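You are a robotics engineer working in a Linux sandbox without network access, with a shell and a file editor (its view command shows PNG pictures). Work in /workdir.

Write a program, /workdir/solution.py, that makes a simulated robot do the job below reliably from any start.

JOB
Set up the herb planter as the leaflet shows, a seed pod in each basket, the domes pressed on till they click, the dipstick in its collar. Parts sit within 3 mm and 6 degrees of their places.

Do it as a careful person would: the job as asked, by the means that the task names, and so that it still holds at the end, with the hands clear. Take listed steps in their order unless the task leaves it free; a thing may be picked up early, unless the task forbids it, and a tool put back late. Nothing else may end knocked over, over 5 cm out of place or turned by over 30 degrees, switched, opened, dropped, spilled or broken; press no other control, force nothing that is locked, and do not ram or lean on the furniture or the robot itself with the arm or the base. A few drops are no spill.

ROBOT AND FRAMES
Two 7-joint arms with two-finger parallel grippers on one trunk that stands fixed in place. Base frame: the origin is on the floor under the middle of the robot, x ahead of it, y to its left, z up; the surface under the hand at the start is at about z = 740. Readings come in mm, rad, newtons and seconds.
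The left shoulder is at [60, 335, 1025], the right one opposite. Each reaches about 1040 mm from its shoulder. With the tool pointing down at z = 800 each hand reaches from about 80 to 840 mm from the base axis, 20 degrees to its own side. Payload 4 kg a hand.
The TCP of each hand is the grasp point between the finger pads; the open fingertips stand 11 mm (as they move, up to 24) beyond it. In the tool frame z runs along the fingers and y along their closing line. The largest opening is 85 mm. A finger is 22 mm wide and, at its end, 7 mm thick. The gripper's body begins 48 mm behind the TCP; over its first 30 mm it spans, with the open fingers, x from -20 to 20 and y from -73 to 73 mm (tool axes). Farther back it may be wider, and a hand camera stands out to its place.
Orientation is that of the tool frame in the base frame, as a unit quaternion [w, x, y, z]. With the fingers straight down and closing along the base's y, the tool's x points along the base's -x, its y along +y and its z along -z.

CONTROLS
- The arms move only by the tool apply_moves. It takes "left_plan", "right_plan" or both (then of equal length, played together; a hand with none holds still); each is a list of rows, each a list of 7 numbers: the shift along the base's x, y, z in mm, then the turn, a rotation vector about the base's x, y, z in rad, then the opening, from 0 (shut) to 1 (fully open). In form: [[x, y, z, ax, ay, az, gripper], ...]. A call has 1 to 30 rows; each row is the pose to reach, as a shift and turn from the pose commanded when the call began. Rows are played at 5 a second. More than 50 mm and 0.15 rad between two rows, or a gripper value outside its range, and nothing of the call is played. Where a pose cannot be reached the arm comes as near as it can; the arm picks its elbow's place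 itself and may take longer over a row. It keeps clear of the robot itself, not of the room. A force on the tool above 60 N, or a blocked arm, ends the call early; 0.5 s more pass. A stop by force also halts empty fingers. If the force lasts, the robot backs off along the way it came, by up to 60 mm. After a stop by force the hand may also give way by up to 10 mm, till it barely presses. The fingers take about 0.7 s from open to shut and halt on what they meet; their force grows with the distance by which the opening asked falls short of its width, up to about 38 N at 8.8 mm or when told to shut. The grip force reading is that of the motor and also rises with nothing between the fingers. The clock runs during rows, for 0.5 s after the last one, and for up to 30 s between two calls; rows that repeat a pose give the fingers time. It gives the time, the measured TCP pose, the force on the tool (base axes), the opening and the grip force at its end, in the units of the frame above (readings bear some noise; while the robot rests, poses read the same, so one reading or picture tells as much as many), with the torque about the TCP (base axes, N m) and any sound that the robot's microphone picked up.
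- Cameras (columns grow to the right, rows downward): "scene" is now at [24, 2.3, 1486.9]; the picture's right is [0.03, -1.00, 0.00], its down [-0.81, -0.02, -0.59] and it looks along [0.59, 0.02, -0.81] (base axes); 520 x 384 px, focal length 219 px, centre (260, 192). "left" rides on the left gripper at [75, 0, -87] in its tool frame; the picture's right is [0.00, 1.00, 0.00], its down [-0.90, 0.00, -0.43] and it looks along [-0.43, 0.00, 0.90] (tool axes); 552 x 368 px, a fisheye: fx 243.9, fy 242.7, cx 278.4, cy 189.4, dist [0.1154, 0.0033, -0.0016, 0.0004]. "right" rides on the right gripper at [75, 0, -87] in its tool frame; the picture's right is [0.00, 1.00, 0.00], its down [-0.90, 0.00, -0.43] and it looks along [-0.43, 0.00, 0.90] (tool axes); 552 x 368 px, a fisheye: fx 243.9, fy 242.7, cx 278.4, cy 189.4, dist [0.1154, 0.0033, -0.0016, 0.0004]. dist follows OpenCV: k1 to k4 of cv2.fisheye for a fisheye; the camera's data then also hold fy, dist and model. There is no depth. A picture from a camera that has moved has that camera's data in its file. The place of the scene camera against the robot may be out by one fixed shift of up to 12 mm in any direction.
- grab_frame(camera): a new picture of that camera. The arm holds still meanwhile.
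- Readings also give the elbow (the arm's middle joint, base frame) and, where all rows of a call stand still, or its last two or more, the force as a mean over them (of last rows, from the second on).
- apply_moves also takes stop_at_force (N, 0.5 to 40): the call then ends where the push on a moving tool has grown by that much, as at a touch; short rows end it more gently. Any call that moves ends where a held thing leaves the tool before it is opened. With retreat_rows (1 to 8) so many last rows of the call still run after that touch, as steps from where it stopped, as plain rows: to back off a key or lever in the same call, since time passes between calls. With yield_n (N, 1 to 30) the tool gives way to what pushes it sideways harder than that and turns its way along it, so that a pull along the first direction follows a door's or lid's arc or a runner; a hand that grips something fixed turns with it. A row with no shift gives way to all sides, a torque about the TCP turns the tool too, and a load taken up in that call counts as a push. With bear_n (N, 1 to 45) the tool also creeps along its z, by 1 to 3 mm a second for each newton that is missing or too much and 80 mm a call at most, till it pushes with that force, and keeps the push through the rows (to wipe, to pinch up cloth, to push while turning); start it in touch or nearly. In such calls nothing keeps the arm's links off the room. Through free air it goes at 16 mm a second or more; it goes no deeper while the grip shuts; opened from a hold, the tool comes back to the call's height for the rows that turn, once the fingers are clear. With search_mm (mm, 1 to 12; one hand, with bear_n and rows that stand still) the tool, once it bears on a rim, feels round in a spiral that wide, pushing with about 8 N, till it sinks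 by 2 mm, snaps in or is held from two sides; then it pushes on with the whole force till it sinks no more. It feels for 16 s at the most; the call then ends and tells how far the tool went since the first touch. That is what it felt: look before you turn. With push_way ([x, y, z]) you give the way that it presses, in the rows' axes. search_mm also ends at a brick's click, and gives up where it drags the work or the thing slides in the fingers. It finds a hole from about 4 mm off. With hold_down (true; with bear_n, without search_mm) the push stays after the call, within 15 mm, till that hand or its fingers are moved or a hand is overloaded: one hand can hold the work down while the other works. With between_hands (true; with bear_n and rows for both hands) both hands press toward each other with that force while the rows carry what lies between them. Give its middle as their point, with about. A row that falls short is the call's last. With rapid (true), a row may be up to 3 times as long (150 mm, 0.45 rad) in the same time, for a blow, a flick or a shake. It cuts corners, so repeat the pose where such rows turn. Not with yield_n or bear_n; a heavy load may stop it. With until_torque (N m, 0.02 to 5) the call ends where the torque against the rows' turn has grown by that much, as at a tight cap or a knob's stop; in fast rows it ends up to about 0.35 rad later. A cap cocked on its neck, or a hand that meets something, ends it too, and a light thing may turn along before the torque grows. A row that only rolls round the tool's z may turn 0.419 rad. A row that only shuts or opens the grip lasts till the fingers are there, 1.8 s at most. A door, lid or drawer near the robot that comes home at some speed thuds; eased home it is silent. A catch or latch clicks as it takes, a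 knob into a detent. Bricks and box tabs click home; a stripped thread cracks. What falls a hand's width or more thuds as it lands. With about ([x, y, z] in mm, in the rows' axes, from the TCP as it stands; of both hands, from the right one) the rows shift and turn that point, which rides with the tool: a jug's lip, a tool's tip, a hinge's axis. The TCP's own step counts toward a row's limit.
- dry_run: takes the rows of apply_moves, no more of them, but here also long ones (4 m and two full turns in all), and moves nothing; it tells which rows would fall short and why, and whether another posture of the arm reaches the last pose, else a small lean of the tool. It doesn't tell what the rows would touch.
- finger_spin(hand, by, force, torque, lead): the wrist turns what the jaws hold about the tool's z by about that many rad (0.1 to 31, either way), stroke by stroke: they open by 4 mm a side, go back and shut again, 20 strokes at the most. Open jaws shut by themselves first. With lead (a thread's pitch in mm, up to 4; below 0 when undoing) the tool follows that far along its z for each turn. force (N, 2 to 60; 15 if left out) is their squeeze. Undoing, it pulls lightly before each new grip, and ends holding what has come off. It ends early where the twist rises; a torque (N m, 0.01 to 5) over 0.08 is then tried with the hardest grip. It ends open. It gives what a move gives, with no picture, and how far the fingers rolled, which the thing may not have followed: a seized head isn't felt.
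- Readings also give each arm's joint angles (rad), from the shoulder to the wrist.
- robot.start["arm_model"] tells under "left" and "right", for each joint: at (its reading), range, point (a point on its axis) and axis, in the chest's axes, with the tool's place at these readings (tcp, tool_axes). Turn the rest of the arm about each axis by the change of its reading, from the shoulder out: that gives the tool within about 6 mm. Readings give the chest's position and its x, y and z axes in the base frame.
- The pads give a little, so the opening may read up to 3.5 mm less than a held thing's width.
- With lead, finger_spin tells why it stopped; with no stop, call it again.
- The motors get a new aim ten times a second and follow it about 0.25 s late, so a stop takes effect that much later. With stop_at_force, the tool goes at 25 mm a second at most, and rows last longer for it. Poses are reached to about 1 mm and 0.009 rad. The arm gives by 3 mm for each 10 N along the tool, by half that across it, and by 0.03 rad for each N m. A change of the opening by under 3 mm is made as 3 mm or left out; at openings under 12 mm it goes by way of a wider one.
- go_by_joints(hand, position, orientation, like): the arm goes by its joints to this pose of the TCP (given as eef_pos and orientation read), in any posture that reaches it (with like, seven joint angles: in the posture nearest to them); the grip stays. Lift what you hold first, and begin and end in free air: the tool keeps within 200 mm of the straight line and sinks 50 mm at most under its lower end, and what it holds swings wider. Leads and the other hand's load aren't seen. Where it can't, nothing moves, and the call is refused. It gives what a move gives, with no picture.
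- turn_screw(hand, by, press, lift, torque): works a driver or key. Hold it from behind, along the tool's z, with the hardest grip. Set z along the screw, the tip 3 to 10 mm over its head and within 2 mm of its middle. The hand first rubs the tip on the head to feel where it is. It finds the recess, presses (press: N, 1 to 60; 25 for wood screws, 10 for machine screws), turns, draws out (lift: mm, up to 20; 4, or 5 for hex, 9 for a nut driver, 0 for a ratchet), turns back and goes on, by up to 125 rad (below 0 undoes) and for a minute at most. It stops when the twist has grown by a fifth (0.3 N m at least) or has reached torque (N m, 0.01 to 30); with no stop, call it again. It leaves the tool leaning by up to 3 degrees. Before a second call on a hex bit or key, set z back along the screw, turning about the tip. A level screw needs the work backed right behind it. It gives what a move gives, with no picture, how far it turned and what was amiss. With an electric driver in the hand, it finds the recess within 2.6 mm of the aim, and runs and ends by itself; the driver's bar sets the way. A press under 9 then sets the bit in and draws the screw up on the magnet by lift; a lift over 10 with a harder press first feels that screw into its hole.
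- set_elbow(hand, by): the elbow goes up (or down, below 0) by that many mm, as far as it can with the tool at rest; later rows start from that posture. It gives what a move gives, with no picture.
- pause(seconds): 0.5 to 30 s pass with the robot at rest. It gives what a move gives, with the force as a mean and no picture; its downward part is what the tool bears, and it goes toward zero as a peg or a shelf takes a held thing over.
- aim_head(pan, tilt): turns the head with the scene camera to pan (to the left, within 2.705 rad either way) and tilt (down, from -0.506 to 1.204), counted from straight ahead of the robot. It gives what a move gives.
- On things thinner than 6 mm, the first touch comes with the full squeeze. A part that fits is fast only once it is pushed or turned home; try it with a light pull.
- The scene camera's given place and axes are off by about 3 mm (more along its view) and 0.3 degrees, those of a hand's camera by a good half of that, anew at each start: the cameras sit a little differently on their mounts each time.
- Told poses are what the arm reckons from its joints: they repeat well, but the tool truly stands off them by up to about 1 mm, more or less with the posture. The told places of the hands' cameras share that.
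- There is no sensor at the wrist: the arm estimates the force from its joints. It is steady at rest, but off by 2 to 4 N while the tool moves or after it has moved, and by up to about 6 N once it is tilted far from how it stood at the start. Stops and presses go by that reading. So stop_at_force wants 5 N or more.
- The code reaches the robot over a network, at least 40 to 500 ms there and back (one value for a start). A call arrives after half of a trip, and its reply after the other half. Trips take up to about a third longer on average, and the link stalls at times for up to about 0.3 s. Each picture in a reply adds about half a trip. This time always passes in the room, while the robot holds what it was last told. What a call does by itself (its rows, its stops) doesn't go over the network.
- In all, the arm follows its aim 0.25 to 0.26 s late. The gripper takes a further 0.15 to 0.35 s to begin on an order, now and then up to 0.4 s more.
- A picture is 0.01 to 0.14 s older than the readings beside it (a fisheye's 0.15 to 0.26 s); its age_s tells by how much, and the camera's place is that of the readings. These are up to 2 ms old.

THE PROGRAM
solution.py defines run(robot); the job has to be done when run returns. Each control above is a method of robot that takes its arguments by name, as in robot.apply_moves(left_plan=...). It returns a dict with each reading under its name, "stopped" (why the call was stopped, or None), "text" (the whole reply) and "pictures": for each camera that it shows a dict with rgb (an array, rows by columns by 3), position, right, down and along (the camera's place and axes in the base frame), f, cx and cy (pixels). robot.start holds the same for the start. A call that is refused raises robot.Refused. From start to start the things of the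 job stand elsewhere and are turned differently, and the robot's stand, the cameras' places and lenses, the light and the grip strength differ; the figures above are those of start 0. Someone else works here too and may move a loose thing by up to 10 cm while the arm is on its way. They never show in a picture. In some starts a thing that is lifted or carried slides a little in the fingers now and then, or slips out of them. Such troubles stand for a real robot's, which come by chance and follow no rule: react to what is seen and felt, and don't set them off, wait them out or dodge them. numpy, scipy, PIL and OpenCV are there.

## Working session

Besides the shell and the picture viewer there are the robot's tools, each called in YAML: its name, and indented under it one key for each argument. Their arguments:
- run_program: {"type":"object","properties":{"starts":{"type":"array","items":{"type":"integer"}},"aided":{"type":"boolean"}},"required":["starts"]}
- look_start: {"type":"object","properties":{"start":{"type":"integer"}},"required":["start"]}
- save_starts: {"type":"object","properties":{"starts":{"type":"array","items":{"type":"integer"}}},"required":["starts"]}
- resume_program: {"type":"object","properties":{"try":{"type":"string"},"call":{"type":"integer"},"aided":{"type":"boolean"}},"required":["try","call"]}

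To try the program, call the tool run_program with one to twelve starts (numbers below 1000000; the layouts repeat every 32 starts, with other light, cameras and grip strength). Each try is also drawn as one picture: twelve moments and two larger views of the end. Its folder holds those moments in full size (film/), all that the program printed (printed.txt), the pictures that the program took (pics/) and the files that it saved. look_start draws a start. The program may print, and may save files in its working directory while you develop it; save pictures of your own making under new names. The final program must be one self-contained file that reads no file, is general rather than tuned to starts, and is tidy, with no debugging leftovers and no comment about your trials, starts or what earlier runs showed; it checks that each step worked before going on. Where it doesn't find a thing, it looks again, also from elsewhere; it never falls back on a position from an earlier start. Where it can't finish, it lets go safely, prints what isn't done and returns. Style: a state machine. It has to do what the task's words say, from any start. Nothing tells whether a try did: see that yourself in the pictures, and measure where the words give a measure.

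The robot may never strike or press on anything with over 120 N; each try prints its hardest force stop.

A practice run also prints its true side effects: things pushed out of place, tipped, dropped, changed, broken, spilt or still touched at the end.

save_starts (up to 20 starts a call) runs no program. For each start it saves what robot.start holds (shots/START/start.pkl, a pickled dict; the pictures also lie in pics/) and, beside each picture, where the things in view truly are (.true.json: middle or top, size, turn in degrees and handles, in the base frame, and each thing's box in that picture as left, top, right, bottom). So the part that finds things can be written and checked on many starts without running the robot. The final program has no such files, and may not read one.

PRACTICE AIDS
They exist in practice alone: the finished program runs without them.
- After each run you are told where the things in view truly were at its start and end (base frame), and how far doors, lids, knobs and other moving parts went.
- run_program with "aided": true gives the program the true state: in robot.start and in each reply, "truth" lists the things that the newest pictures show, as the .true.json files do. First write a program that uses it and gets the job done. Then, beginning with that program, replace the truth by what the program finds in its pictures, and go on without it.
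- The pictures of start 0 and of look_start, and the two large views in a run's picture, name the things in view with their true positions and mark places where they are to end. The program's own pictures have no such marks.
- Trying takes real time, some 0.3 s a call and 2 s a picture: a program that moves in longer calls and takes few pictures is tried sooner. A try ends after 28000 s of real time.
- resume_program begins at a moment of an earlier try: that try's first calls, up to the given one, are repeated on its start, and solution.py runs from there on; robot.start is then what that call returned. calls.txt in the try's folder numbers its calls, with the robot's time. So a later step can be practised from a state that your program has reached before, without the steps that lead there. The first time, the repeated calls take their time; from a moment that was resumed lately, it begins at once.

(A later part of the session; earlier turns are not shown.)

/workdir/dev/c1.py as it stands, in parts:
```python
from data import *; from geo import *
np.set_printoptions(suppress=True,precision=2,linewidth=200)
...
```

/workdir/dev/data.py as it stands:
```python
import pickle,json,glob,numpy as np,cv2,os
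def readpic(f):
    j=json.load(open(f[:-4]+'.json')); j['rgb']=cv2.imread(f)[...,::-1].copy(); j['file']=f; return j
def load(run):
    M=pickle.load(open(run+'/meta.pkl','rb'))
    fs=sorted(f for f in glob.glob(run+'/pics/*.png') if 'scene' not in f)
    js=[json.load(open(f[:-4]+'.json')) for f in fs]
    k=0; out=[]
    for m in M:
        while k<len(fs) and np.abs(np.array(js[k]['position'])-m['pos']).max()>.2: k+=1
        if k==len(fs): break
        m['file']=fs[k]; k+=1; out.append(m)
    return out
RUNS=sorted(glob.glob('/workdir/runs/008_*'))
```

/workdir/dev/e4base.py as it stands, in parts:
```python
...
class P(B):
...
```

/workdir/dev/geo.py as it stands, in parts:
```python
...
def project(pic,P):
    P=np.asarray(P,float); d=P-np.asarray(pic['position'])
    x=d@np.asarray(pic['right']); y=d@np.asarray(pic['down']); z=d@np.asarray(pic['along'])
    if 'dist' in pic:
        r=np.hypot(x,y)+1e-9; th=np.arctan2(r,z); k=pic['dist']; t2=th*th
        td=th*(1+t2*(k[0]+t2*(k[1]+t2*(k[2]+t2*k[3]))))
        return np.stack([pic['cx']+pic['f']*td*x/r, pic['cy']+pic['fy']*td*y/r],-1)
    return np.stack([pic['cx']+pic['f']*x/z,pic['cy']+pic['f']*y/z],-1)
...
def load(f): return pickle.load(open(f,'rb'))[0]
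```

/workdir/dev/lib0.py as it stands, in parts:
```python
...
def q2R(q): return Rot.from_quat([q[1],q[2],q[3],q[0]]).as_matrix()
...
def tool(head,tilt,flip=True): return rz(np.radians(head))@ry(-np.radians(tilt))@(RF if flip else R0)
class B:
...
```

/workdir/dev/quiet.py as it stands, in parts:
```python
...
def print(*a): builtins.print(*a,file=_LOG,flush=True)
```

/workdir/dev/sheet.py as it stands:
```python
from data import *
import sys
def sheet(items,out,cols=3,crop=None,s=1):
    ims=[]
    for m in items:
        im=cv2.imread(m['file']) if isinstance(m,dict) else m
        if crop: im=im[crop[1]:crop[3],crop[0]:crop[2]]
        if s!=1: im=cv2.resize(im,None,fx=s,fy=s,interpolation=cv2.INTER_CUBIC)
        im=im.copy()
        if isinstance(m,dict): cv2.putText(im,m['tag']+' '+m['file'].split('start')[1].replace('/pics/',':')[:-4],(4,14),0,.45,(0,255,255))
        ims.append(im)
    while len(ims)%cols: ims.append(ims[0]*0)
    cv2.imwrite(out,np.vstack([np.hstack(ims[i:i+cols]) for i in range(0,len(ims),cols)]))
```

View /tmp/a.png

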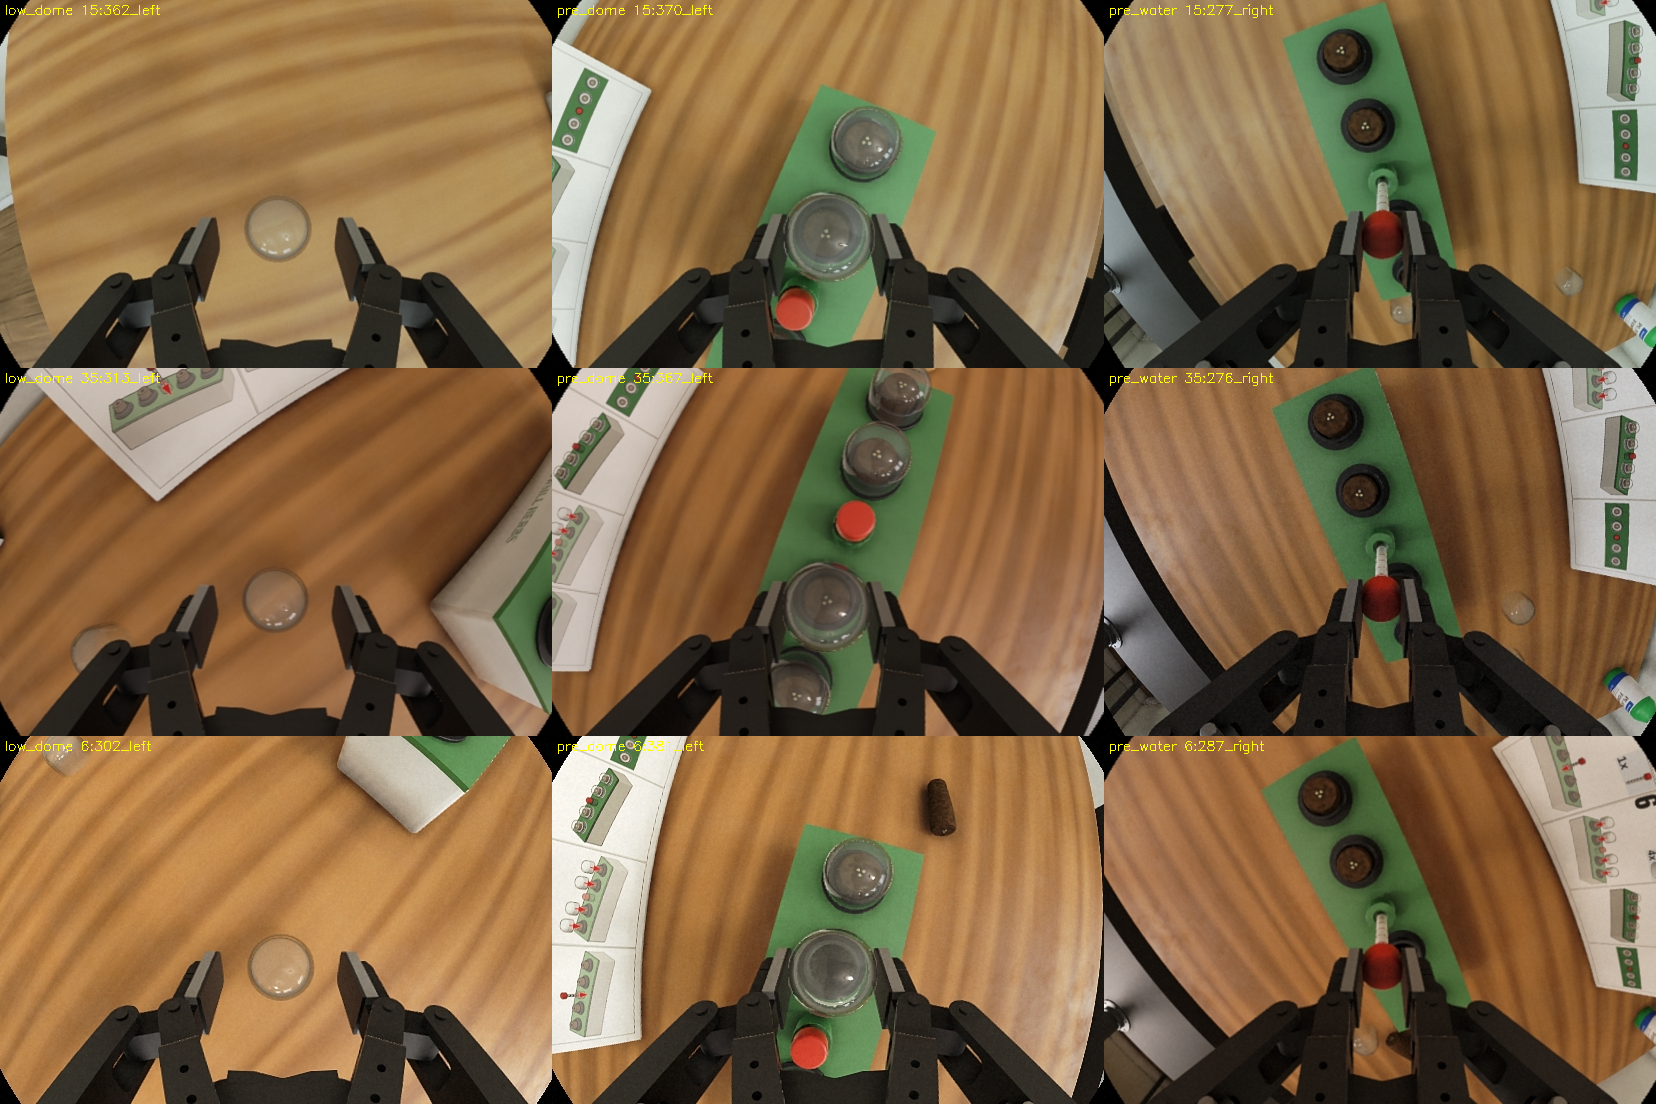

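```bash
cd /workdir/dev; sed -i 's/from data import \*; from geo import \*/from geo import *; from data import */' c1.py; python c1.py; python - <<'E'
import glob,cv2,numpy as np
for f in sorted(glob.glob('/workdir/shots/*/pics/*left.png')+glob.glob('/workdir/shots/*/pics/*right.png')):
    im=cv2.imread(f)[...,::-1][:200,100:450].reshape(-1,3).astype(float)
    w=im[(im[:,0]>im[:,1]*1.1)&(im[:,1]>im[:,2]*1.15)&(im[:,0]>60)]
    print(f.split('/')[3],np.median(w,0).astype(int),end='; ')
E
```

```text
_start1 left basket[32 31 28] deck[ 79 123  71] dome[160 127  95] floor[162 156 138] pod[66 43 26] tank[130 138 117] wood[155 109  63]
_start1 right basket[29 25 22] deck[ 75 114  71] dome[133 112  82] floor[165 163 149] holder[152  84  49] pod[51 34 19] red[165  58  39] tank[152 155 142] wood[132  95  54]
start11 left basket[48 50 42] deck[ 85 137  86] dome[173 147 112] floor[175 176 162] pod[77 55 35] tank[206 210 203] wood[166 121  73]
start11 right basket[41 34 29] deck[ 85 128  77] dome[155 124  91] floor[171 163 144] holder[150 112  57] pod[59 39 23] red[191  66  46] tank[175 149 122] wood[141 103  63]
start12 left basket[49 38 26] deck[ 75 109  67] dome[162 136 108] floor[203 196 189] pod[55 35 21] tank[203 196 187] wood[158 111  66]
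start12 right basket[29 27 23] deck[ 81 122  78] dome[154 127  98] floor[169 168 157] holder[143 110  57] pod[47 31 19] red[178  56  42] tank[185 184 174] wood[148 104  60]
start15 left basket[35 35 28] deck[ 92 144  91] dome[161 142 108] floor[194 198 188] pod[74 55 34] tank[207 212 204] wood[158 120  70]
start15 right basket[30 32 30] deck[ 91 144  91] dome[148 128  98] floor[174 181 168] holder[173 145  79] pod[54 39 23] red[191  69  48] tank[205 216 210] wood[142 108  60]
start35 left basket[48 40 34] deck[ 81 115  67] dome[160 121  87] floor[183 170 152] pod[53 32 19] tank[212 197 185] wood[159 108  60]
start35 right basket[31 26 23] deck[ 73 112  67] dome[147 115  84] floor[171 165 153] holder[141 106  56] pod[42 27 16] red[176  56  42] tank[143 138 133] wood[128  86  45]
_start6 left basket[41 36 32] deck[ 89 130  75] dome[169 136 104] floor[188 182 164] pod[82 52 32] tank[199 208 189] wood[156 111  60]
_start6 right basket[34 24 21] deck[ 76 107  56] dome[159 118  79] floor[178 159 135] holder[146 100  48] pod[53 32 17] tank[138 139 110] wood[145  92  46]
0 [182 136  86]; 0 [160 112  63]; 1 [172 129  79]; 1 [143 105  62]; 10 [206 145  85]; 10 [165 115  64]; 11 [181 142  91]; 11 [157 109  61]; 12 [163 120  76]; 12 [151 109  66]; 13 [150 111  69]; 13 [157 111  67]; 14 [172 124  76]; 14 [132  92  51]; 15 [171 139  89]; 15 [159 121  71]; 2 [183 138  92]; 2 [143 103  60]; 3 [172 122  77]; 3 [153 108  65]; 4 [177 132  82]; 4 [168 114  66]; 5 [185 138  84]; 5 [154 105  56]; 6 [190 138  83]; 6 [141  91  47]; 7 [182 136  89]; 7 [138  96  54]; 8 [192 140  85]; 8 [147 100  55]; 9 [188 138  88]; 9 [144 102  58]; 
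```

```bash
cd /workdir/dev; cat > c2.py <<'E'
from geo import *; from data import *; from sheet import sheet
from lib0 import q2R
def ext(w): return 24-57.15*(1-np.sqrt(1-((w/2-5)/57.15)**2))
def blocks(w):
    h,e=w/2,ext(w); B=[]
    def prism(x,yz): return [(sx*x,y,z) for sx in(-1,1) for y,z in yz]
    for s in(-1,1):
        for x,yz in ((11,[(h,e),(h+7,e),(h+14,e-22),(h+16,e-38),(h,e-38)]),
                     (19.5,[(h+1,e-38),(h+17,e-38),(h+17,e-50),(22,-85),(6,-85),(h+1,e-48)]),
                     (14,[(h+5,e-38),(h+30,e-45),(h+36,e-55),(70,-85),(20,-85)])):
            B.append(np.array(prism(x,[(s*y,z) for y,z in yz])))
    B.append(np.array(prism(30,[(-35,-72),(35,-72),(35,-85),(-35,-85)])))
    return B
ims=[]
for r in RUNS[:2]:
  M=load(r)
  for tag in('survey','pre_basket','pre_water'):
    m=[m for m in M if m['tag']==tag][0]; p=readpic(m['file']); im=(255*(p['rgb'][...,::-1]/255)**.6).astype(np.uint8).copy()
    R=q2R(m['q']); print(np.round((np.array(p['position'])-m['tcp'])@R,1),m['w'])
    for b in blocks(m['w']):
        t=np.linspace(0,1,6)[:,None,None,None]; P=(b[None,:,None]*t+b[None,None]*(1-t)).reshape(-1,3)
        q=project(p,P@R.T+m['tcp']); cv2.polylines(im,[cv2.convexHull(q.astype(np.int32))],True,(0,255,255))
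    ims.append(im[170:])
sheet(ims,'/tmp/a.png',2,s=1.5)
E
python c2.py
```

```text
[ 75.9  -0.4 -87.3] 85.2
[ 74.9  -0.5 -87.5] 48.4
[ 75.9   0.6 -87.6] 22.0
[ 76.    0.4 -87.5] 85.3
[ 76.1  -0.3 -87.9] 48.3Traceback (most recent call last):
  File "/workdir/dev/c2.py", line 18, in <module>
    m=[m for m in M if m['tag']==tag][0]; p=readpic(m['file']); im=(255*(p['rgb'][...,::-1]/255)**.6).astype(np.uint8).copy()
      ~~~~~~~~~~~~~~~~~~~~~~~~~~~~~~~^^^
IndexError: list index out of range
```

View /tmp/a.png

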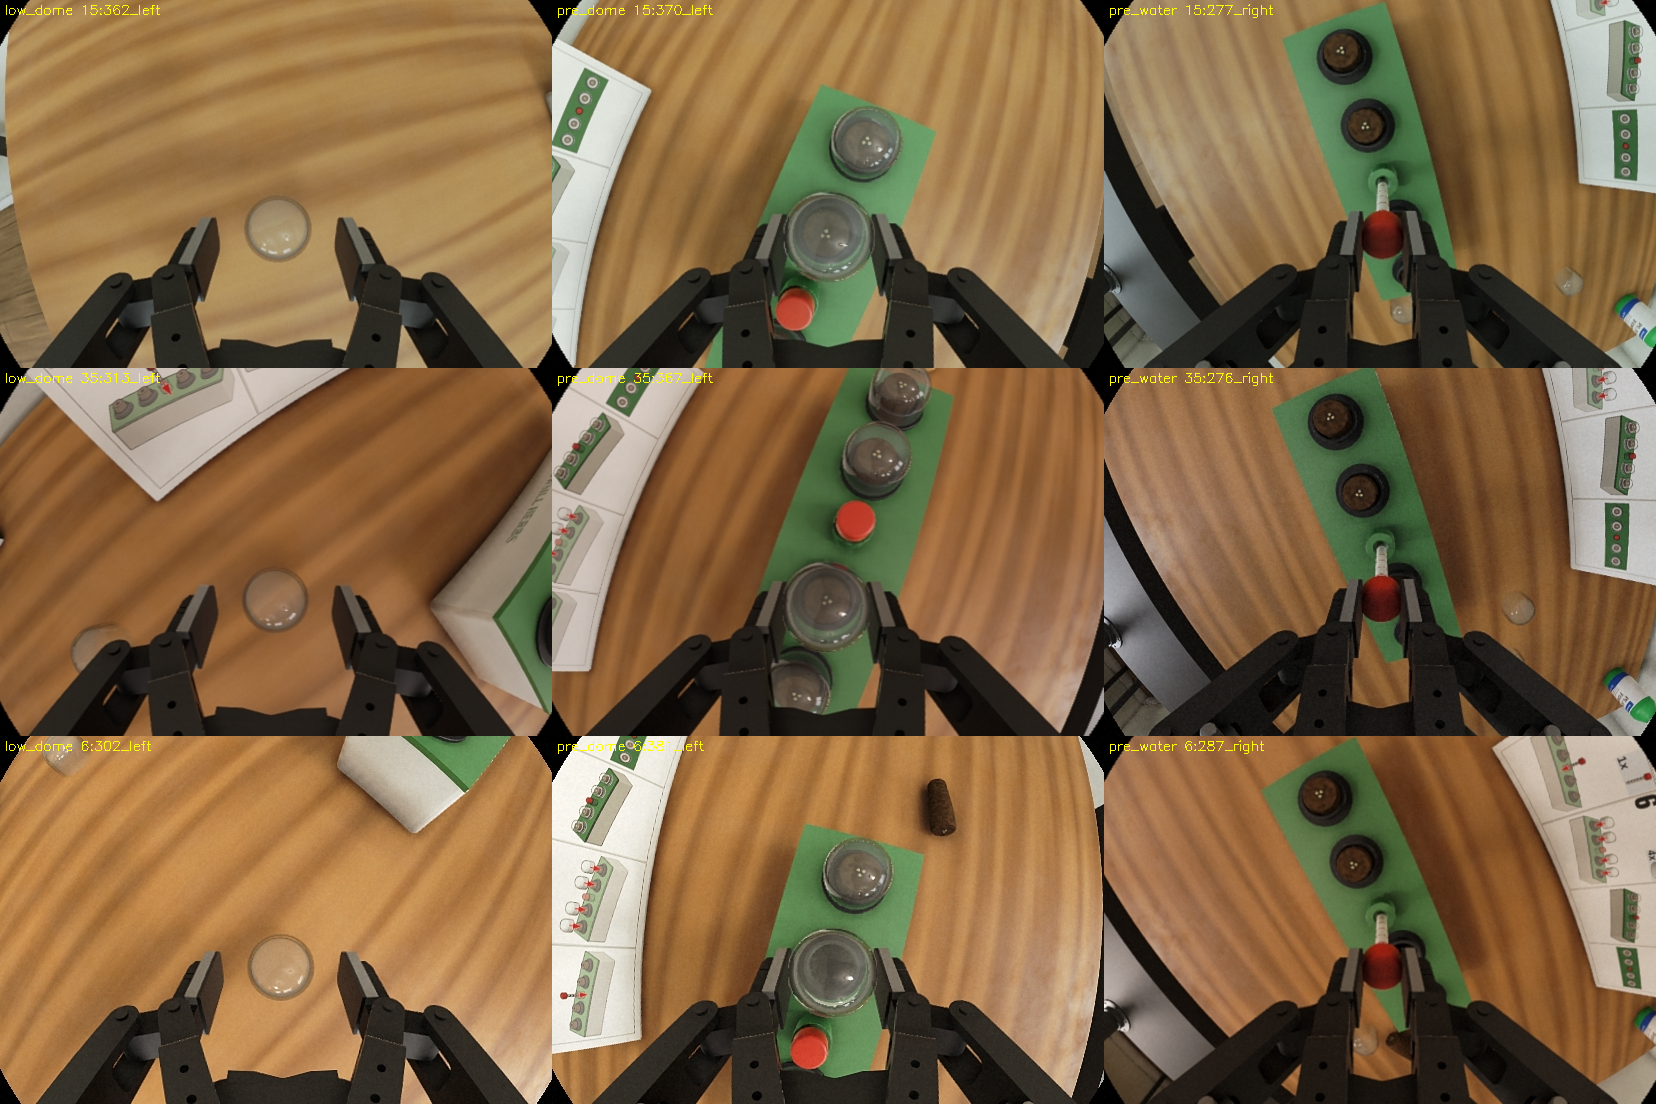

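```bash
cd /workdir/dev; sed -i 's/RUNS\[:2\]/RUNS[0:3:2]/' c2.py; python c2.py
```

```text
[ 75.9  -0.4 -87.3] 85.2
[ 74.9  -0.5 -87.5] 48.4
[ 75.9   0.6 -87.6] 22.0
[ 75.4   1.5 -87.6] 85.1
[ 75.    0.1 -87.2] 47.7
[ 74.1   0.3 -88.4] 22.0
```

View /tmp/a.png

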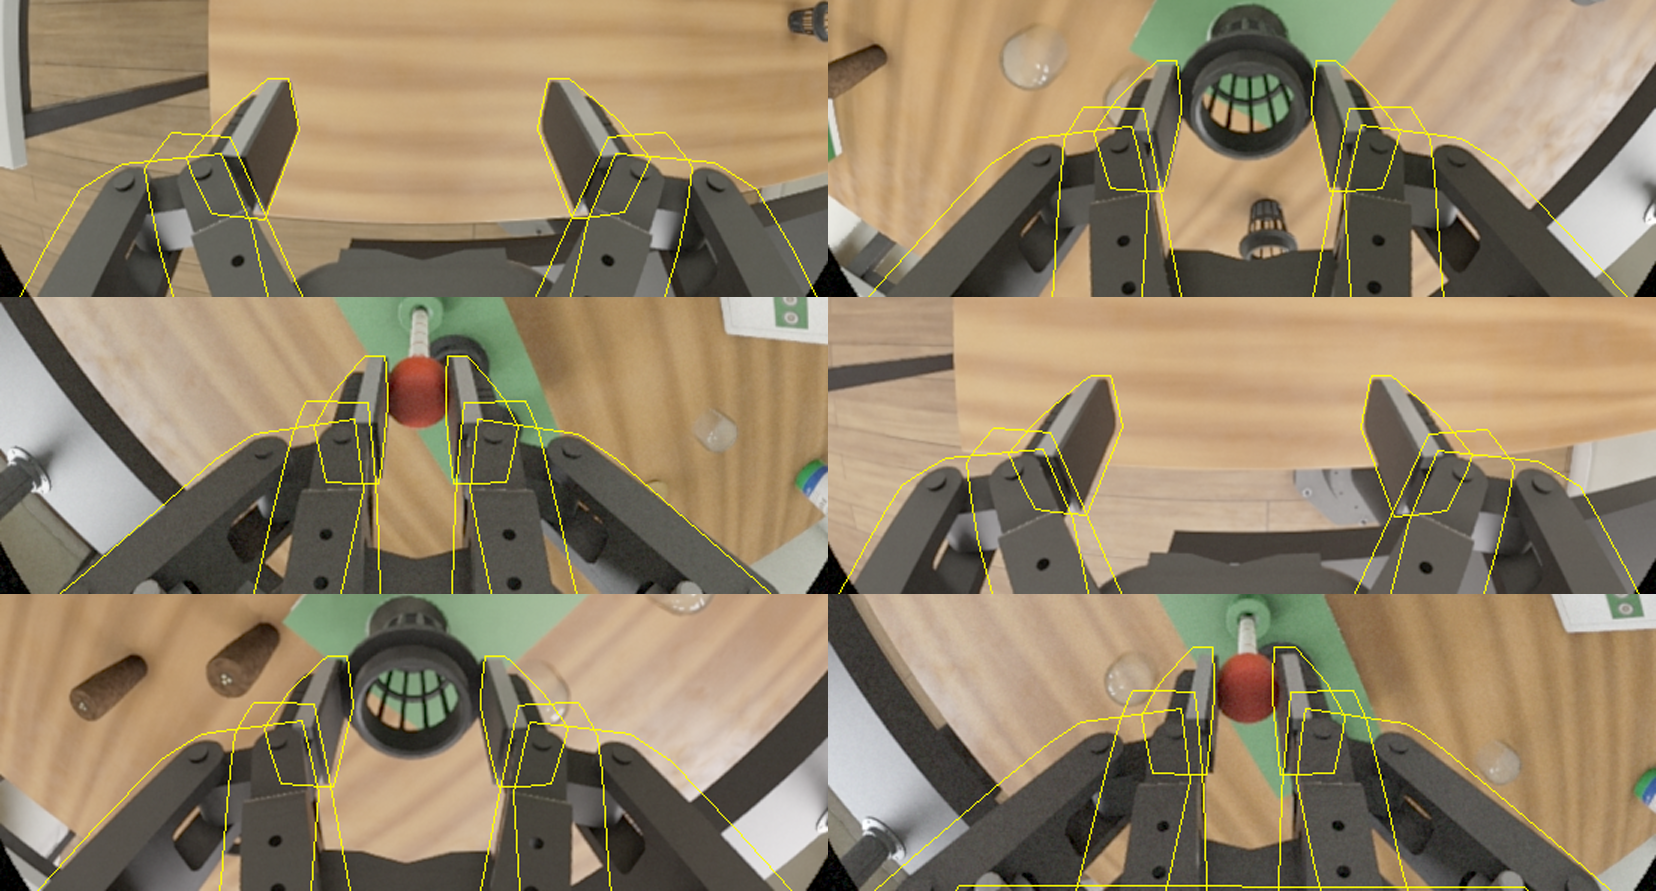

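```bash
cd /workdir/dev; python -c "
from sheet import *
it=[]
for r in RUNS[1:5]:
  M=load(r); it+=[[m for m in M if m['tag']==t][k] for t,k in(('low_dome',1),('pre_dome',0),('down_dome',2),('after_dome',3))]
sheet(it,'/tmp/a.png',4,(215,160,345,290),3)
"
```

```text
(no output)
```

View /tmp/a.png

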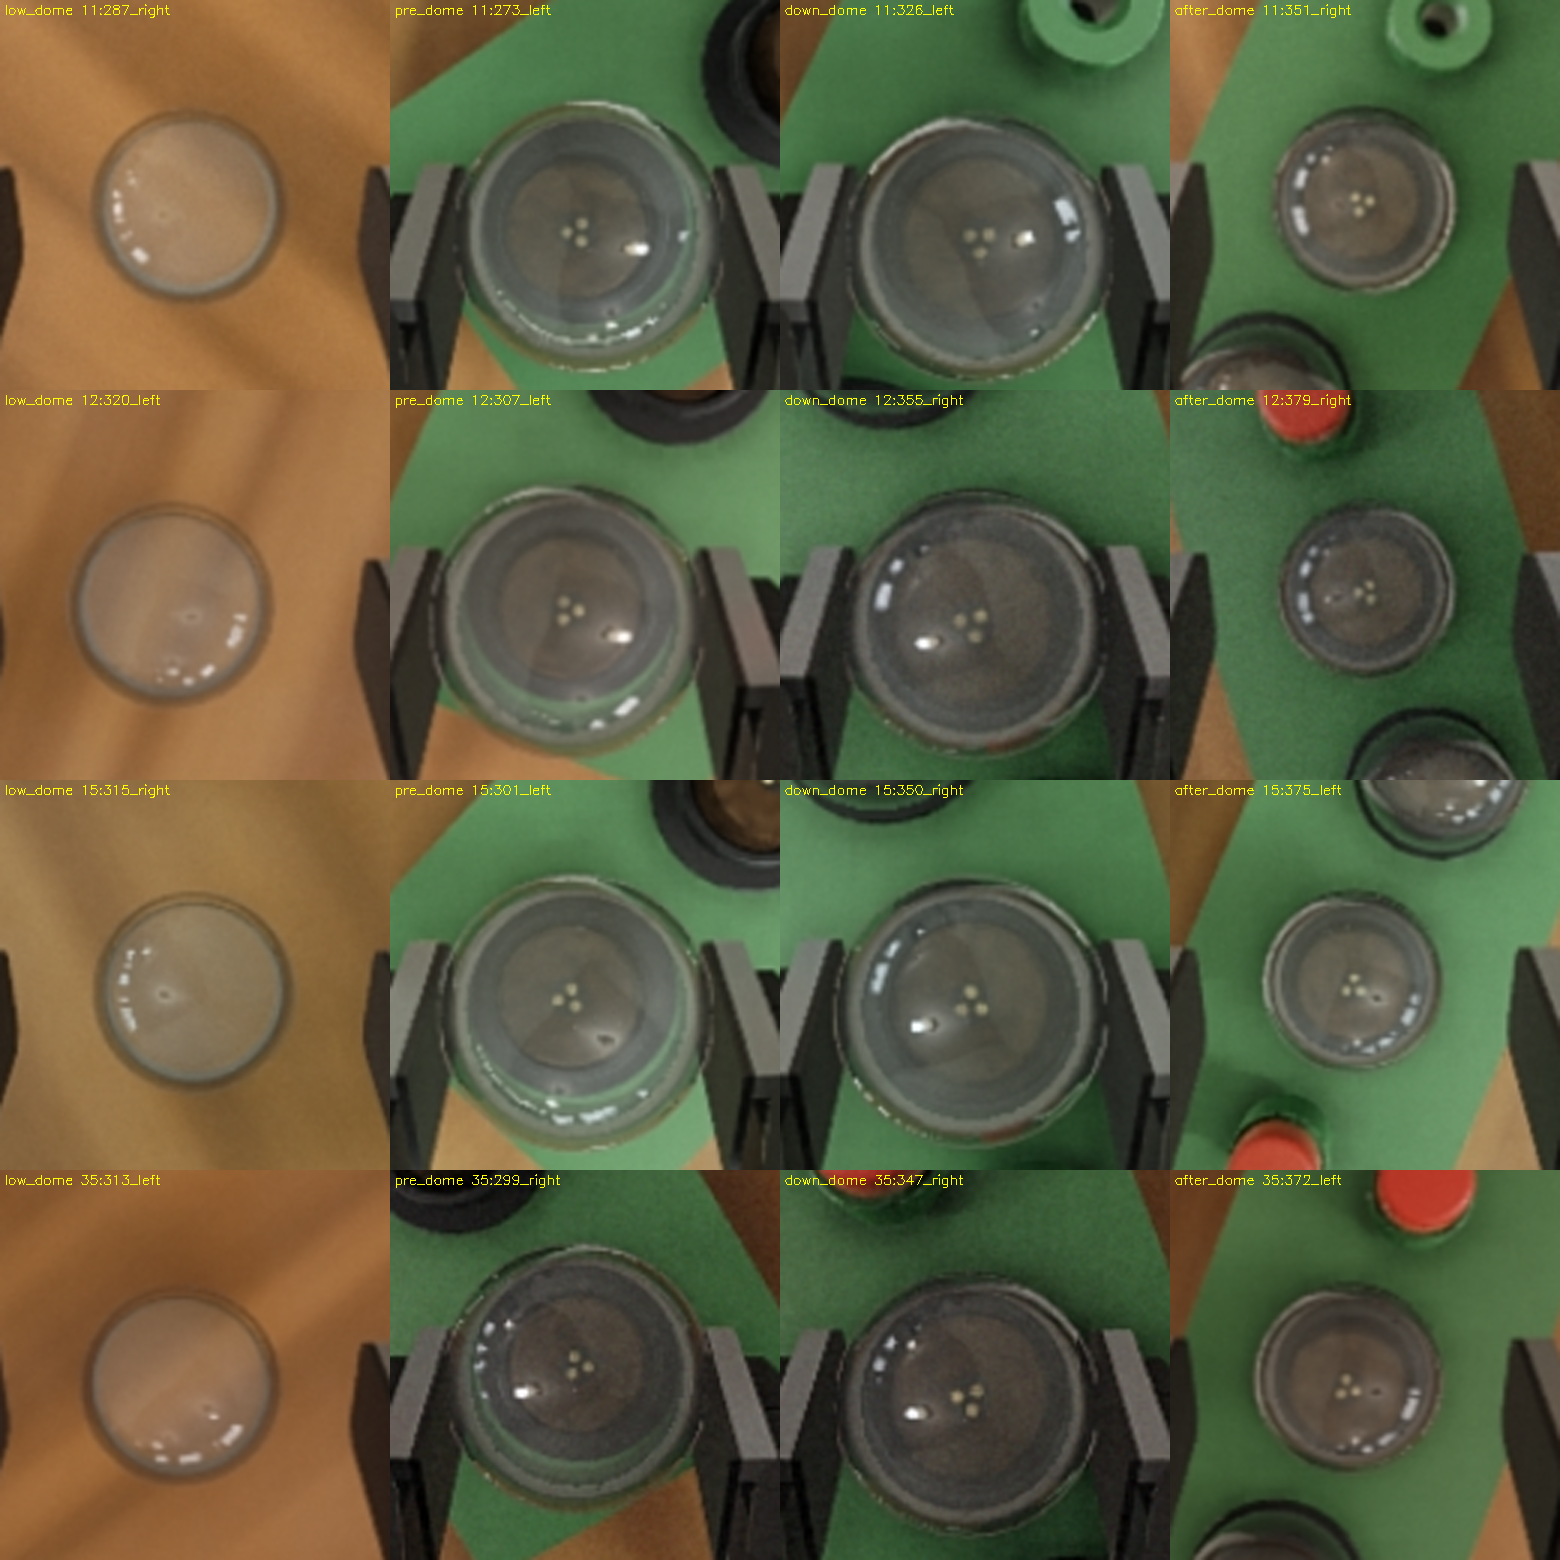

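```bash
mkdir -p /workdir/src; cd /workdir/src; cat > p1_shapes.py <<'E'
"""Sets up the herb planter: deck, baskets, seed pods, dipstick and domes, in the leaflet's order.

Things are found by fitting their outlines to the pictures of the hand cameras. A state machine
fetches one part after the other, aims it by eye, seats it and looks whether it sits.
Lengths are in mm and angles in degrees, unless a name says otherwise.
"""
import copy
import itertools
from dataclasses import dataclass, field

import cv2
import numpy as np
from scipy.spatial.transform import Rotation

TABLE = 740.0
WORK_X, WORK_Y = (280.0, 1000.0), (-720.0, 720.0)
UP = np.array([0.0, 0.0, 1.0])
HANDS = ('left', 'right')
SIDE = {'left': 1, 'right': -1}


# ---------------------------------------------------------------- geometry

def turn(axis, degrees):
    return Rotation.from_euler(axis, degrees, degrees=True).as_matrix()


def wrap(degrees, period=360.0):
    return (degrees + period / 2) % period - period / 2


def bearing(vector):
    return float(np.degrees(np.arctan2(vector[1], vector[0])))


def gap(a, b):
    """The distance of two points, seen from above."""
    return float(np.hypot(a[0] - b[0], a[1] - b[1]))


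class Pose:
    """A place p and an orientation R. A thing's frame lies in the middle of its foot, z up."""

    def __init__(self, p=(0, 0, 0), R=None):
        self.p = np.array(p, float)
        self.R = np.eye(3) if R is None else R

    def __matmul__(self, other):
        return Pose(self.at(other.p), self.R @ other.R)

    def at(self, points):
        return np.asarray(points, float) @ self.R.T + self.p

    def local(self, points):
        return (np.asarray(points, float) - self.p) @ self.R

    def inverse(self):
        return Pose(-self.p @ self.R, self.R.T)

    def shifted(self, shift):
        return Pose(self.p + shift, self.R)

    def turned(self, rotation_vector, pivot):
        R = Rotation.from_rotvec(rotation_vector).as_matrix()
        return Pose(pivot + R @ (self.p - pivot), R @ self.R)

    @property
    def axis(self):
        return self.R[:, 2]

    @property
    def yaw(self):
        return bearing(self.R[:, 0])

    @property
    def lean(self):
        return float(np.degrees(np.arccos(np.clip(self.R[2, 2], -1, 1))))


# ---------------------------------------------------------------- shapes

@dataclass
class Piece:
    """A convex piece of a thing, and the tone by which it stands out in a picture."""
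    tone: str
    points: np.ndarray
    hole: bool = False


def lathe(*profile, centre=0.0, steps=32):
    """The points of a round body, from its (radius, height) pairs."""
    a = np.linspace(0, 2 * np.pi, steps, endpoint=False)
    return np.vstack([np.c_[centre + r * np.cos(a), r * np.sin(a), np.full(steps, z)] for r, z in profile])


def slab(length, width, bottom, top, corner=0.0):
    arc = lathe((corner, bottom), (corner, top), steps=12) @ turn('z', 15).T
    return arc + np.sign(arc + 1e-9 * lathe((1, 0), (1, 0), steps=12) @ turn('z', 15).T) * [length / 2 - corner, width / 2 - corner, 0]


SLOTS = (-113.0, -50.0, 50.0, 113.0)
DECK_ON_TANK = 61.0
PLATE = Piece('green', slab(300, 96, 10, 16))
HOLES = [Piece('green', lathe((19, 10), (19, 16), centre=u), hole=True) for u in SLOTS]
SHAPES = {
    'tank': [Piece('white', slab(300, 96, 0, 70, corner=4))],
    'deck': [PLATE] + HOLES,
    'basket': [Piece('dark', lathe((14, 0), (18, 44))), Piece('dark', lathe((23.5, 44), (23.5, 46))),
               Piece('dark', lathe((19, 46), (19, 55)))],
    'pod': [Piece('dark', lathe((11, 0), (14, 64)))],
    'dipstick': [Piece('red', lathe((11, 75), (11, 91))), Piece('white', lathe((4, 0), (4, 75)))],
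    'dome': [Piece('clear', lathe((21.5, 0), (21.5, 22), (19.5, 29), (15.5, 34), (11, 37)))],
}


def fingertip(opening):
    """How far the fingertips stand beyond the TCP."""
    link = 57.15
    return 24 - link + np.sqrt(link ** 2 - (opening / 2 - 5) ** 2)


def gripper_blocks(opening):
    """Convex blocks that hold the fingers and the palm, in the tool frame."""
    h, e = opening / 2, fingertip(opening)
    finger = ((11, [(h, e), (h + 7, e), (h + 14, e - 22), (h + 16, e - 38), (h, e - 38)]),
              (19.5, [(h + 2, e - 48), (h + 17, e - 48), (25, -85), (6, -85)]),
              (14, [(h + 1, e - 38), (h + 30, e - 45), (h + 35, e - 55), (68, -85), (15, -85)]))
    blocks = [[(sx * x, sy * y, z) for sx in (-1, 1) for y, z in section] for sy in (-1, 1) for x, section in finger]
    blocks.append([(sx * x, sy * 32, z) for sx in (-1, 1) for sy in (-1, 1) for x, z in ((16, -48), (34, -66))])
    return [np.array(block, float) for block in blocks]
E
cat > p2_vision.py <<'E'


# ---------------------------------------------------------------- pictures

WOOD = np.array([155, 110, 63], np.float32)
EDGE_STEP = {'dark': 9.0, 'green': 7.0, 'red': 10.0, 'white': 12.0, 'clear': 4.0}


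def ramp(value, low, high):
    return np.clip((value - low) / (high - low), 0, 1).astype(np.float32)


def sample(image, pixels):
    """Reads an image at pixels of the shape (rows, columns, 2); beyond its border it reads 0."""
    pixels = pixels.astype(np.float32)
    return cv2.remap(image, pixels[..., 0], pixels[..., 1], cv2.INTER_LINEAR)


class View:
    """A picture of a hand camera, with its colours balanced on the table and the gripper masked."""

    def __init__(self, picture, tool, opening):
        axes = np.array([picture['right'], picture['down'], picture['along']], float).T
        self.camera = Pose(picture['position'], axes)
        self.focal = np.array([picture['f'], picture.get('fy', picture['f'])])
        self.centre = np.array([picture['cx'], picture['cy']])
        self.lens = [*picture['dist'][::-1], 1.0]
        rgb = cv2.GaussianBlur(picture['rgb'].astype(np.float32), (0, 0), 0.7)
        rows, columns = np.indices(rgb.shape[:2])
        self.free = (np.hypot(columns - self.centre[0], rows - self.centre[1]) < 1.17 * self.focal[0]).astype(np.float32)
        self.free[[0, 1, -2, -1]] = self.free[:, [0, 1, -2, -1]] = 0
        self.mask([tool.at(block) for block in gripper_blocks(opening)])
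        r, g, b = rgb.transpose(2, 0, 1)
        wood = (r > 1.12 * g) & (r < 1.9 * g) & (g > 1.2 * b) & (r > 80) & (self.free > 0)
        if wood.sum() > 3000:
            rgb = rgb * (WOOD / np.median(rgb[wood], axis=0))
        self.rgb = rgb
        r, g, b = rgb.transpose(2, 0, 1)
        self.level = {'dark': -45 * np.log(g + 15), 'green': g - r, 'red': r - g, 'white': b.copy(),
                      'clear': rgb.min(axis=2) - rgb.max(axis=2)}

    def share(self, tone):
        """For each pixel, how well it has this tone, from 0 to 1."""
        r, g, b = self.rgb.transpose(2, 0, 1)
        if tone == 'dark':
            return ramp(np.maximum(0.75 * r, g), 72, 50)
        if tone == 'green':
            return ramp((g - np.maximum(r, b)) / (g + 10), 0.08, 0.2)
        if tone == 'red':
            return ramp((r - g) / (r + g + 20), 0.3, 0.4)
        if tone == 'white':
            return ramp(b / (np.maximum(r, g) + 1), 0.62, 0.74) * ramp(g, 55, 80)
        return ramp(b / (np.maximum(r, g) + 1), 0.3, 0.8)

    def project(self, points):
        d = self.camera.local(points)
        off = np.hypot(d[..., 0], d[..., 1]) + 1e-9
        angle = np.minimum(np.arctan2(off, d[..., 2]), 1.5)
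        return self.centre + self.focal * d[..., :2] * (angle * np.polyval(self.lens, angle ** 2) / off)[..., None]

    def flat(self, points):
        """A projection in which straight lines stay straight."""
        d = self.camera.local(points)
        return (d[:, :2] / np.maximum(d[:, 2:], 1.0)).astype(np.float32)

    def sees(self, points):
        return sample(self.free, self.project(points).reshape(1, -1, 2))[0] > 0.99

    def rim(self, points, spacing=3.0):
        """Points of a convex piece that lie along its outline, and the way the outline runs there."""
        corners = points[cv2.convexHull(self.flat(points), returnPoints=False)[:, 0]]
        sides = np.roll(corners, -1, axis=0) - corners
        pixels = self.project(corners)
        ends = np.r_[0, np.cumsum(np.linalg.norm(np.roll(pixels, -1, axis=0) - pixels, axis=1))]
        along = np.arange(spacing / 2, ends[-1], max(spacing, ends[-1] / 240))
        k = np.searchsorted(ends, along) - 1
        return corners[k] + sides[k] * ((along - ends[k]) / (ends[k + 1] - ends[k]))[:, None], sides[k]

    def region(self, bodies, margin=0):
        """The pixels that these convex bodies cover."""
        image = np.zeros(self.free.shape, np.uint8)
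        for points in bodies:
            rim = self.project(self.rim(points)[0])
            if len(rim) > 2:
                cv2.fillPoly(image, [np.round(rim * 8).astype(np.int32)], 1, shift=3)
        return cv2.dilate(image, np.ones((3, 3), np.uint8), iterations=margin) > 0

    def mask(self, bodies):
        self.free = self.free * ~self.region(bodies, margin=3)

    def without(self, shape, pose):
        """This view, with the pixels of a thing in the foreground left out."""
        view = copy.copy(self)
        view.mask([pose.at(piece.points) for piece in shape if not piece.hole])
        return view

    def outline(self, shape, pose):
        """For each piece: its tone, its visible outline's points and their outward normals in the picture."""
        solids = [(piece, cv2.convexHull(self.flat(pose.at(piece.points)))[:, 0]) for piece in shape if not piece.hole]
        for piece in shape:
            points = pose.at(piece.points)
            if piece.hole:
                low, high = np.split(points, 2)
                far_wall = np.sum((high - high.mean(axis=0)) * (high - self.camera.p), axis=1) > 0
                points = np.where(far_wall[:, None], low, high)
            points, ways = self.rim(points)
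            if not len(points):
                continue
            keep = self.sees(points)
            for other, hull in solids:
                if other is not piece and not piece.hole and (other.tone == piece.tone or piece.tone == 'white'):
                    side, off = np.roll(hull, -1, axis=0) - hull, self.flat(points)[:, None] - hull
                    keep &= (side[:, 0] * off[..., 1] - side[:, 1] * off[..., 0]).min(axis=1) < 0
            if keep.any():
                points, ways = points[keep], ways[keep]
                way = self.project(points + 0.01 * ways) - self.project(points)
                normals = way[:, ::-1] * [1, -1] / (np.linalg.norm(way, axis=1, keepdims=True) + 1e-12)
                yield piece.tone, points, -normals if piece.hole else normals

    def edges(self, tone, points, normals, reach):
        """Along each normal, the offsets and strengths of the three best steps out of this tone."""
        offsets = np.arange(-reach - 1.5, reach + 1.6, 0.5)
        pixels = self.project(points)[:, None] + offsets[:, None] * normals[:, None]
        level, free = sample(self.level[tone], pixels), sample(self.free, pixels) > 0.5
        fall = (level[:, :-4] - level[:, 4:]) / 2
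        before, here, after = fall[:, :-2], fall[:, 1:-1], fall[:, 2:]
        peak = (here >= before) & (here > after) & free[:, 3:-3]
        strength = np.where(peak, np.tanh(np.maximum(here / EDGE_STEP[tone] - 0.2, 0)), 0)
        place = offsets[3:-3] + 0.25 * (after - before) / np.maximum(2 * here - before - after, 1e-3)
        best = np.argsort(-strength, axis=1)[:, :3]
        return np.take_along_axis(place, best, 1), np.take_along_axis(strength, best, 1)


# ---------------------------------------------------------------- fitting

@dataclass
class Fit:
    pose: Pose
    support: float = 0.0
    points: int = 0


def freedom(slide, rise=0.0, yaw=0.0, lean=0.0):
    """How far a pose may be off, as the columns of a matrix of shifts and turns."""
    sizes = np.r_[slide, slide, rise, np.radians([lean, lean, yaw])]
    return np.diag(sizes)[:, sizes > 0]


def agree(slopes, places, strengths, start, tries):
    """The step of the pose that brings most outline points onto edges, and each point's agreement."""
    size = slopes.shape[1]
    steps = np.random.default_rng(0).normal(size=(tries, size)) * 1.2
    steps[0] = 0
    widths = np.geomspace(np.clip(np.median(np.linalg.norm(slopes, axis=1)) / 2, 1, 5) if tries > 1 else 1.0, 0.7, 8)
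    for width in widths:
        miss = places - (steps @ slopes.T)[..., None]
        likely = strengths * np.exp(-0.5 * (miss / width) ** 2)
        share = likely / (likely.sum(axis=2, keepdims=True) + 0.15) / (4 * width ** 2)
        normal = np.einsum('tn,ni,nj->tij', share.sum(axis=2), slopes, slopes, optimize=True) + np.eye(size)
        steps = np.linalg.solve(normal, ((share * places).sum(axis=2) @ slopes - start)[..., None])[..., 0]
    miss = places - (steps @ slopes.T)[..., None]
    agreement = (strengths * np.exp(-0.5 * (miss / 1.2) ** 2)).max(axis=2)
    best = np.argmax(agreement.sum(axis=1) - np.sum((steps + start) ** 2, axis=1))
    return steps[best], agreement[best]


def fit(shape, guess, views, basis, pivot=None, rounds=3):
    """Moves a shape from the guess, within the freedom of the basis, till its outline lies on edges."""
    pivot = guess.p if pivot is None else pivot
    state, pose, agreement = np.zeros(basis.shape[1]), guess, np.zeros(0)
    for round_ in range(rounds):
        slopes, edges = [], []
        centre = pivot + basis[:3] @ state
        for view in views:
            for tone, points, normals in view.outline(shape, pose):
                moves = basis[:3].T + np.cross(basis[3:].T, (points - centre)[:, None])
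                flow = (view.project(points[:, None] + 0.01 * moves) - view.project(points)[:, None]) * 100
                slopes.append(np.einsum('nki,ni->nk', flow, normals))
                reach = min(2.5 * np.linalg.norm(slopes[-1], axis=1).max() + 3, 40) if round_ == 0 else 5
                edges.append(view.edges(tone, points, normals, reach))
        if sum(map(len, slopes)) < 12:
            return Fit(guess)
        places, strengths = (np.vstack(column) for column in zip(*edges))
        step, agreement = agree(np.vstack(slopes), places, strengths, state, 40 if round_ == 0 else 1)
        state = state + step
        pose = guess.turned(basis[3:] @ state, pivot).shifted(basis[:3] @ state)
    return Fit(pose, float(agreement.mean()), len(agreement))
E
cd ../dev; cat > vis.py <<'E'
import glob,time
for f in sorted(glob.glob('/workdir/src/p[12]_*.py')): exec(open(f).read())
from data import *; from sheet import sheet
np.set_printoptions(suppress=True,precision=1,linewidth=200)
def q2R(q): return Rotation.from_quat([q[1],q[2],q[3],q[0]]).as_matrix()
def mkview(m):
    v=View(readpic(m['file']),Pose(m['tcp'],q2R(m['q'])),m['w']); v.m=m; return v
KIND={'planter tank':'tank','planter deck':'deck','net basket':'basket','peat seed pod':'pod','water dipstick':'dipstick','seedling dome':'dome','dipstick holder':'holder'}
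def truths(m,kind):
    return [(Pose([*t['centre'][:2],t['foot_top_z'][0]],turn('z',t['yaw'])),t) for t in m['all'] if KIND.get(t['name'])==kind]
def draw(v,items,s=3,box=None):
    im=cv2.imread(v.m['file']); im=cv2.resize(im,None,fx=s,fy=s,interpolation=cv2.INTER_CUBIC)
    for shape,pose,col in items:
        for tone,P,N in v.outline(shape,pose):
            for q in v.project(P): cv2.circle(im,tuple(np.round((q+.5)*s-.5).astype(int)),1,col,-1)
    if box is not None: im=im[box[1]*s:box[3]*s,box[0]*s:box[2]*s]
    return im
E
cat > t1.py <<'E'
from vis import *
rng=np.random.default_rng(1); ims=[]
for r in RUNS:
  M=load(r)
  for kind,tag in(('deck','low_deck'),('tank','before_tank'),('basket','low_basket'),('pod','low_pod'),('dipstick','low_water'),('dome','low_dome')):
    out=[]
    for m in [m for m in M if m['tag']==tag]:
        v=mkview(m); T=min(truths(m,kind),key=lambda t:gap(t[0].p,m['tcp']))[0]
        if kind=='tank': v=v.without(SHAPES['deck'],truths(m,'deck')[0][0])
        g=T.shifted([*rng.normal(size=2)*4,0]); t0=time.time()
        sh=SHAPES[kind][:1] if kind=='dipstick' else SHAPES[kind]
        f=fit(sh,g,[v],freedom(5,3,2 if kind in('deck','tank') else 0))
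        out.append('%s %s s%.2f n%d'%(m['hand'][0],(f.pose.p-T.p)@turn('z',bearing(q2R(m['q'])[:,0])),f.support,f.points))
        if r==RUNS[2] and len(out)==1: ims.append(draw(v,[(sh,f.pose,(255,0,255))],*((1,(0,0,552,300)) if kind in('deck','tank') else (3,(186,170,370,270)))))
    print(r[-2:],kind,' | '.join(out),round(time.time()-t0,2))
sheet(ims,'/tmp/a.png',2,s=1.4)
E
python t1.py
```

```text
t1 deck r [ 0.5 -0.3 -2.3] s0.77 n310 0.02
t1 tank r [-0.2 -0.1  0.3] s0.98 n139 0.01
t1 basket l [ 2.  -0.7  1.3] s0.70 n79 | r [ 3.1 -0.5  1. ] s0.72 n79 | l [ 1.7 -0.1  1.7] s0.65 n79 | r [ 1.5  2.2 -4.2] s0.60 n62 | r [4.2 0.  4.2] s0.58 n79 0.01
t1 pod r [ 1.9  0.5 -1.2] s0.77 n59 | r [ 2.3  0.2 -1.2] s0.76 n59 | l [ 0.5  0.2 -3. ] s0.75 n47 | r [ 0.8  1.  -2.6] s0.78 n59 0.01
t1 dipstick r [ 0.5 -1.3 -2.8] s0.84 n41 0.01
t1 dome l [ 1.8 -0.2  1.6] s0.80 n67 | r [1.6 1.2 0.9] s0.82 n67 | l [ 1.3 -0.2  2.2] s0.79 n68 | r [ 2.9 -0.9  4.3] s0.81 n68 0.01
11 deck l [-0.4 -1.5 -0.2] s0.83 n313 0.02
11 tank l [-1.  -2.3  1. ] s0.99 n140 0.01
11 basket l [ 0.7 -1.4  1.7] s0.71 n78 | r [ 0.9 -0.2 -0.6] s0.61 n75 | l [ 1.8 -1.7  2.7] s0.59 n77 | r [ 2.  -0.3 -1.1] s0.68 n76 0.01
11 pod l [-0.2 -1.4 -2.5] s0.80 n59 | r [-0.3 -0.6 -4.5] s0.75 n54 | l [-0.7 -1.9 -2.4] s0.77 n59 | r [ 1.5 -0.4 -3.1] s0.76 n47 0.01
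11 dipstick  0.01
11 dome l [ 1.7 -1.1  2.7] s0.78 n68 | r [ 2.3 -0.7 -0.4] s0.82 n66 | l [ 0.6 -1.9  3.9] s0.77 n68 | r [ 1.7 -0.9 -4.1] s0.86 n65 0.01
12 deck l [2.5 1.8 4.5] s0.79 n390 | l [2.6 1.3 3.9] s0.79 n324 0.02
12 tank l [2.5 0.5 5.2] s0.99 n141 0.02
12 basket l [3.5 2.6 4.8] s0.62 n79 | r [-0.8 -1.7  0.3] s0.74 n77 | l [4.  2.3 5.5] s0.61 n80 | r [-0.4 -1.9 -0.7] s0.86 n76 0.01
12 pod l [1.9 3.3 0.4] s0.81 n60 | r [-1.9 -1.7 -3.4] s0.73 n59 | l [1.6 2.3 0.9] s0.81 n54 | r [-0.7 -1.7 -3.3] s0.77 n56 0.01
12 dipstick r [-3.2 -2.1 -5.7] s0.87 n40 0.02
12 dome l [ 1.   4.1 -0.4] s0.84 n66 | l [ 0.6  3.5 -0.4] s0.88 n67 | r [ 0.9 -1.8  2.1] s0.86 n67 | r [ 0.8 -1.8  1.4] s0.80 n67 0.01
15 deck l [-0.2  1.4  0.2] s0.78 n316 0.02
15 tank l [-0.9  2.   0.9] s0.98 n137 0.01
15 basket l [-4.1  0.6 -2.6] s0.71 n43 | l [0.3 0.6 3.3] s0.61 n78 | r [2.4 1.8 2.4] s0.69 n77 | l [0.6 1.3 3.5] s0.58 n78 | r [2.  0.9 2.2] s0.74 n79 0.01
15 pod r [ 0.2  0.9 -0.8] s0.78 n51 | r [-0.1  0.5 -1.4] s0.79 n56 | l [-2.   1.6 -2. ] s0.80 n59 | r [-1.   1.2 -1.8] s0.77 n59 0.01
15 dipstick r [-2.6  1.4 -4.3] s0.82 n41 0.01
15 dome l [-1.9  0.8 -3.7] s0.83 n66 | r [1.8 1.2 3.7] s0.85 n68 | r [-1.2  2.3 -2.6] s0.88 n66 | l [-1.3  1.6 -3.9] s0.86 n65 0.01
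35 deck l [-0.1  1.8 -0.8] s0.79 n308 0.03
35 tank l [0.4 3.  0.2] s0.99 n142 0.01
35 basket r [ 1.2 -0.1 -0.2] s0.76 n75 | l [1.7 2.3 1.3] s0.73 n78 | r [ 0.8  0.3 -0. ] s0.78 n77 | r [1.4 0.6 0.4] s0.88 n76 0.01
35 pod r [-0.7  1.  -5. ] s0.79 n59 | l [-0.6  1.9 -3.1] s0.80 n58 | r [ 1.9  0.  -1.8] s0.85 n47 | l [-0.2  1.8 -2.7] s0.79 n59 0.01
35 dipstick r [-2.1  1.1 -6.5] s0.85 n41 0.01
35 dome r [1.9 0.6 0.2] s0.81 n67 | l [1.6 2.6 2.3] s0.78 n68 | r [ 1.3  1.3 -0.9] s0.83 n66 | l [1.1 0.6 0.7] s0.72 n68 0.01
t6 deck r [ 0.7  0.2 -1.5] s0.78 n313 0.02
t6 tank r [ 0.   0.4 -0.2] s0.99 n143 0.01
t6 basket l [ 2.3 -1.1  1.2] s0.65 n77 | r [ 1.7 -0.   1.2] s0.65 n76 | r [0.9 0.7 0.9] s0.75 n76 | l [ 2.2 -0.2 -1. ] s0.78 n25 | l [ 3.3 -0.8  3.1] s0.83 n77 0.01
t6 pod r [-1.6  0.2 -2.5] s0.69 n59 | r [-0.6  0.  -3.3] s0.77 n58 | l [ 0.8 -0.6 -2.4] s0.82 n59 | r [-0.5  0.1 -3.3] s0.81 n59 0.01
t6 dipstick r [-2.   0.8 -5.2] s0.87 n41 0.01
t6 dome l [ 2.8 -0.3  2.6] s0.78 n67 | r [0.9 0.2 2.1] s0.76 n67 | r [ 0.1  1.3 -4.8] s0.87 n64 | l [ 1.  -1.9 -5.9] s0.91 n64 0.01
```

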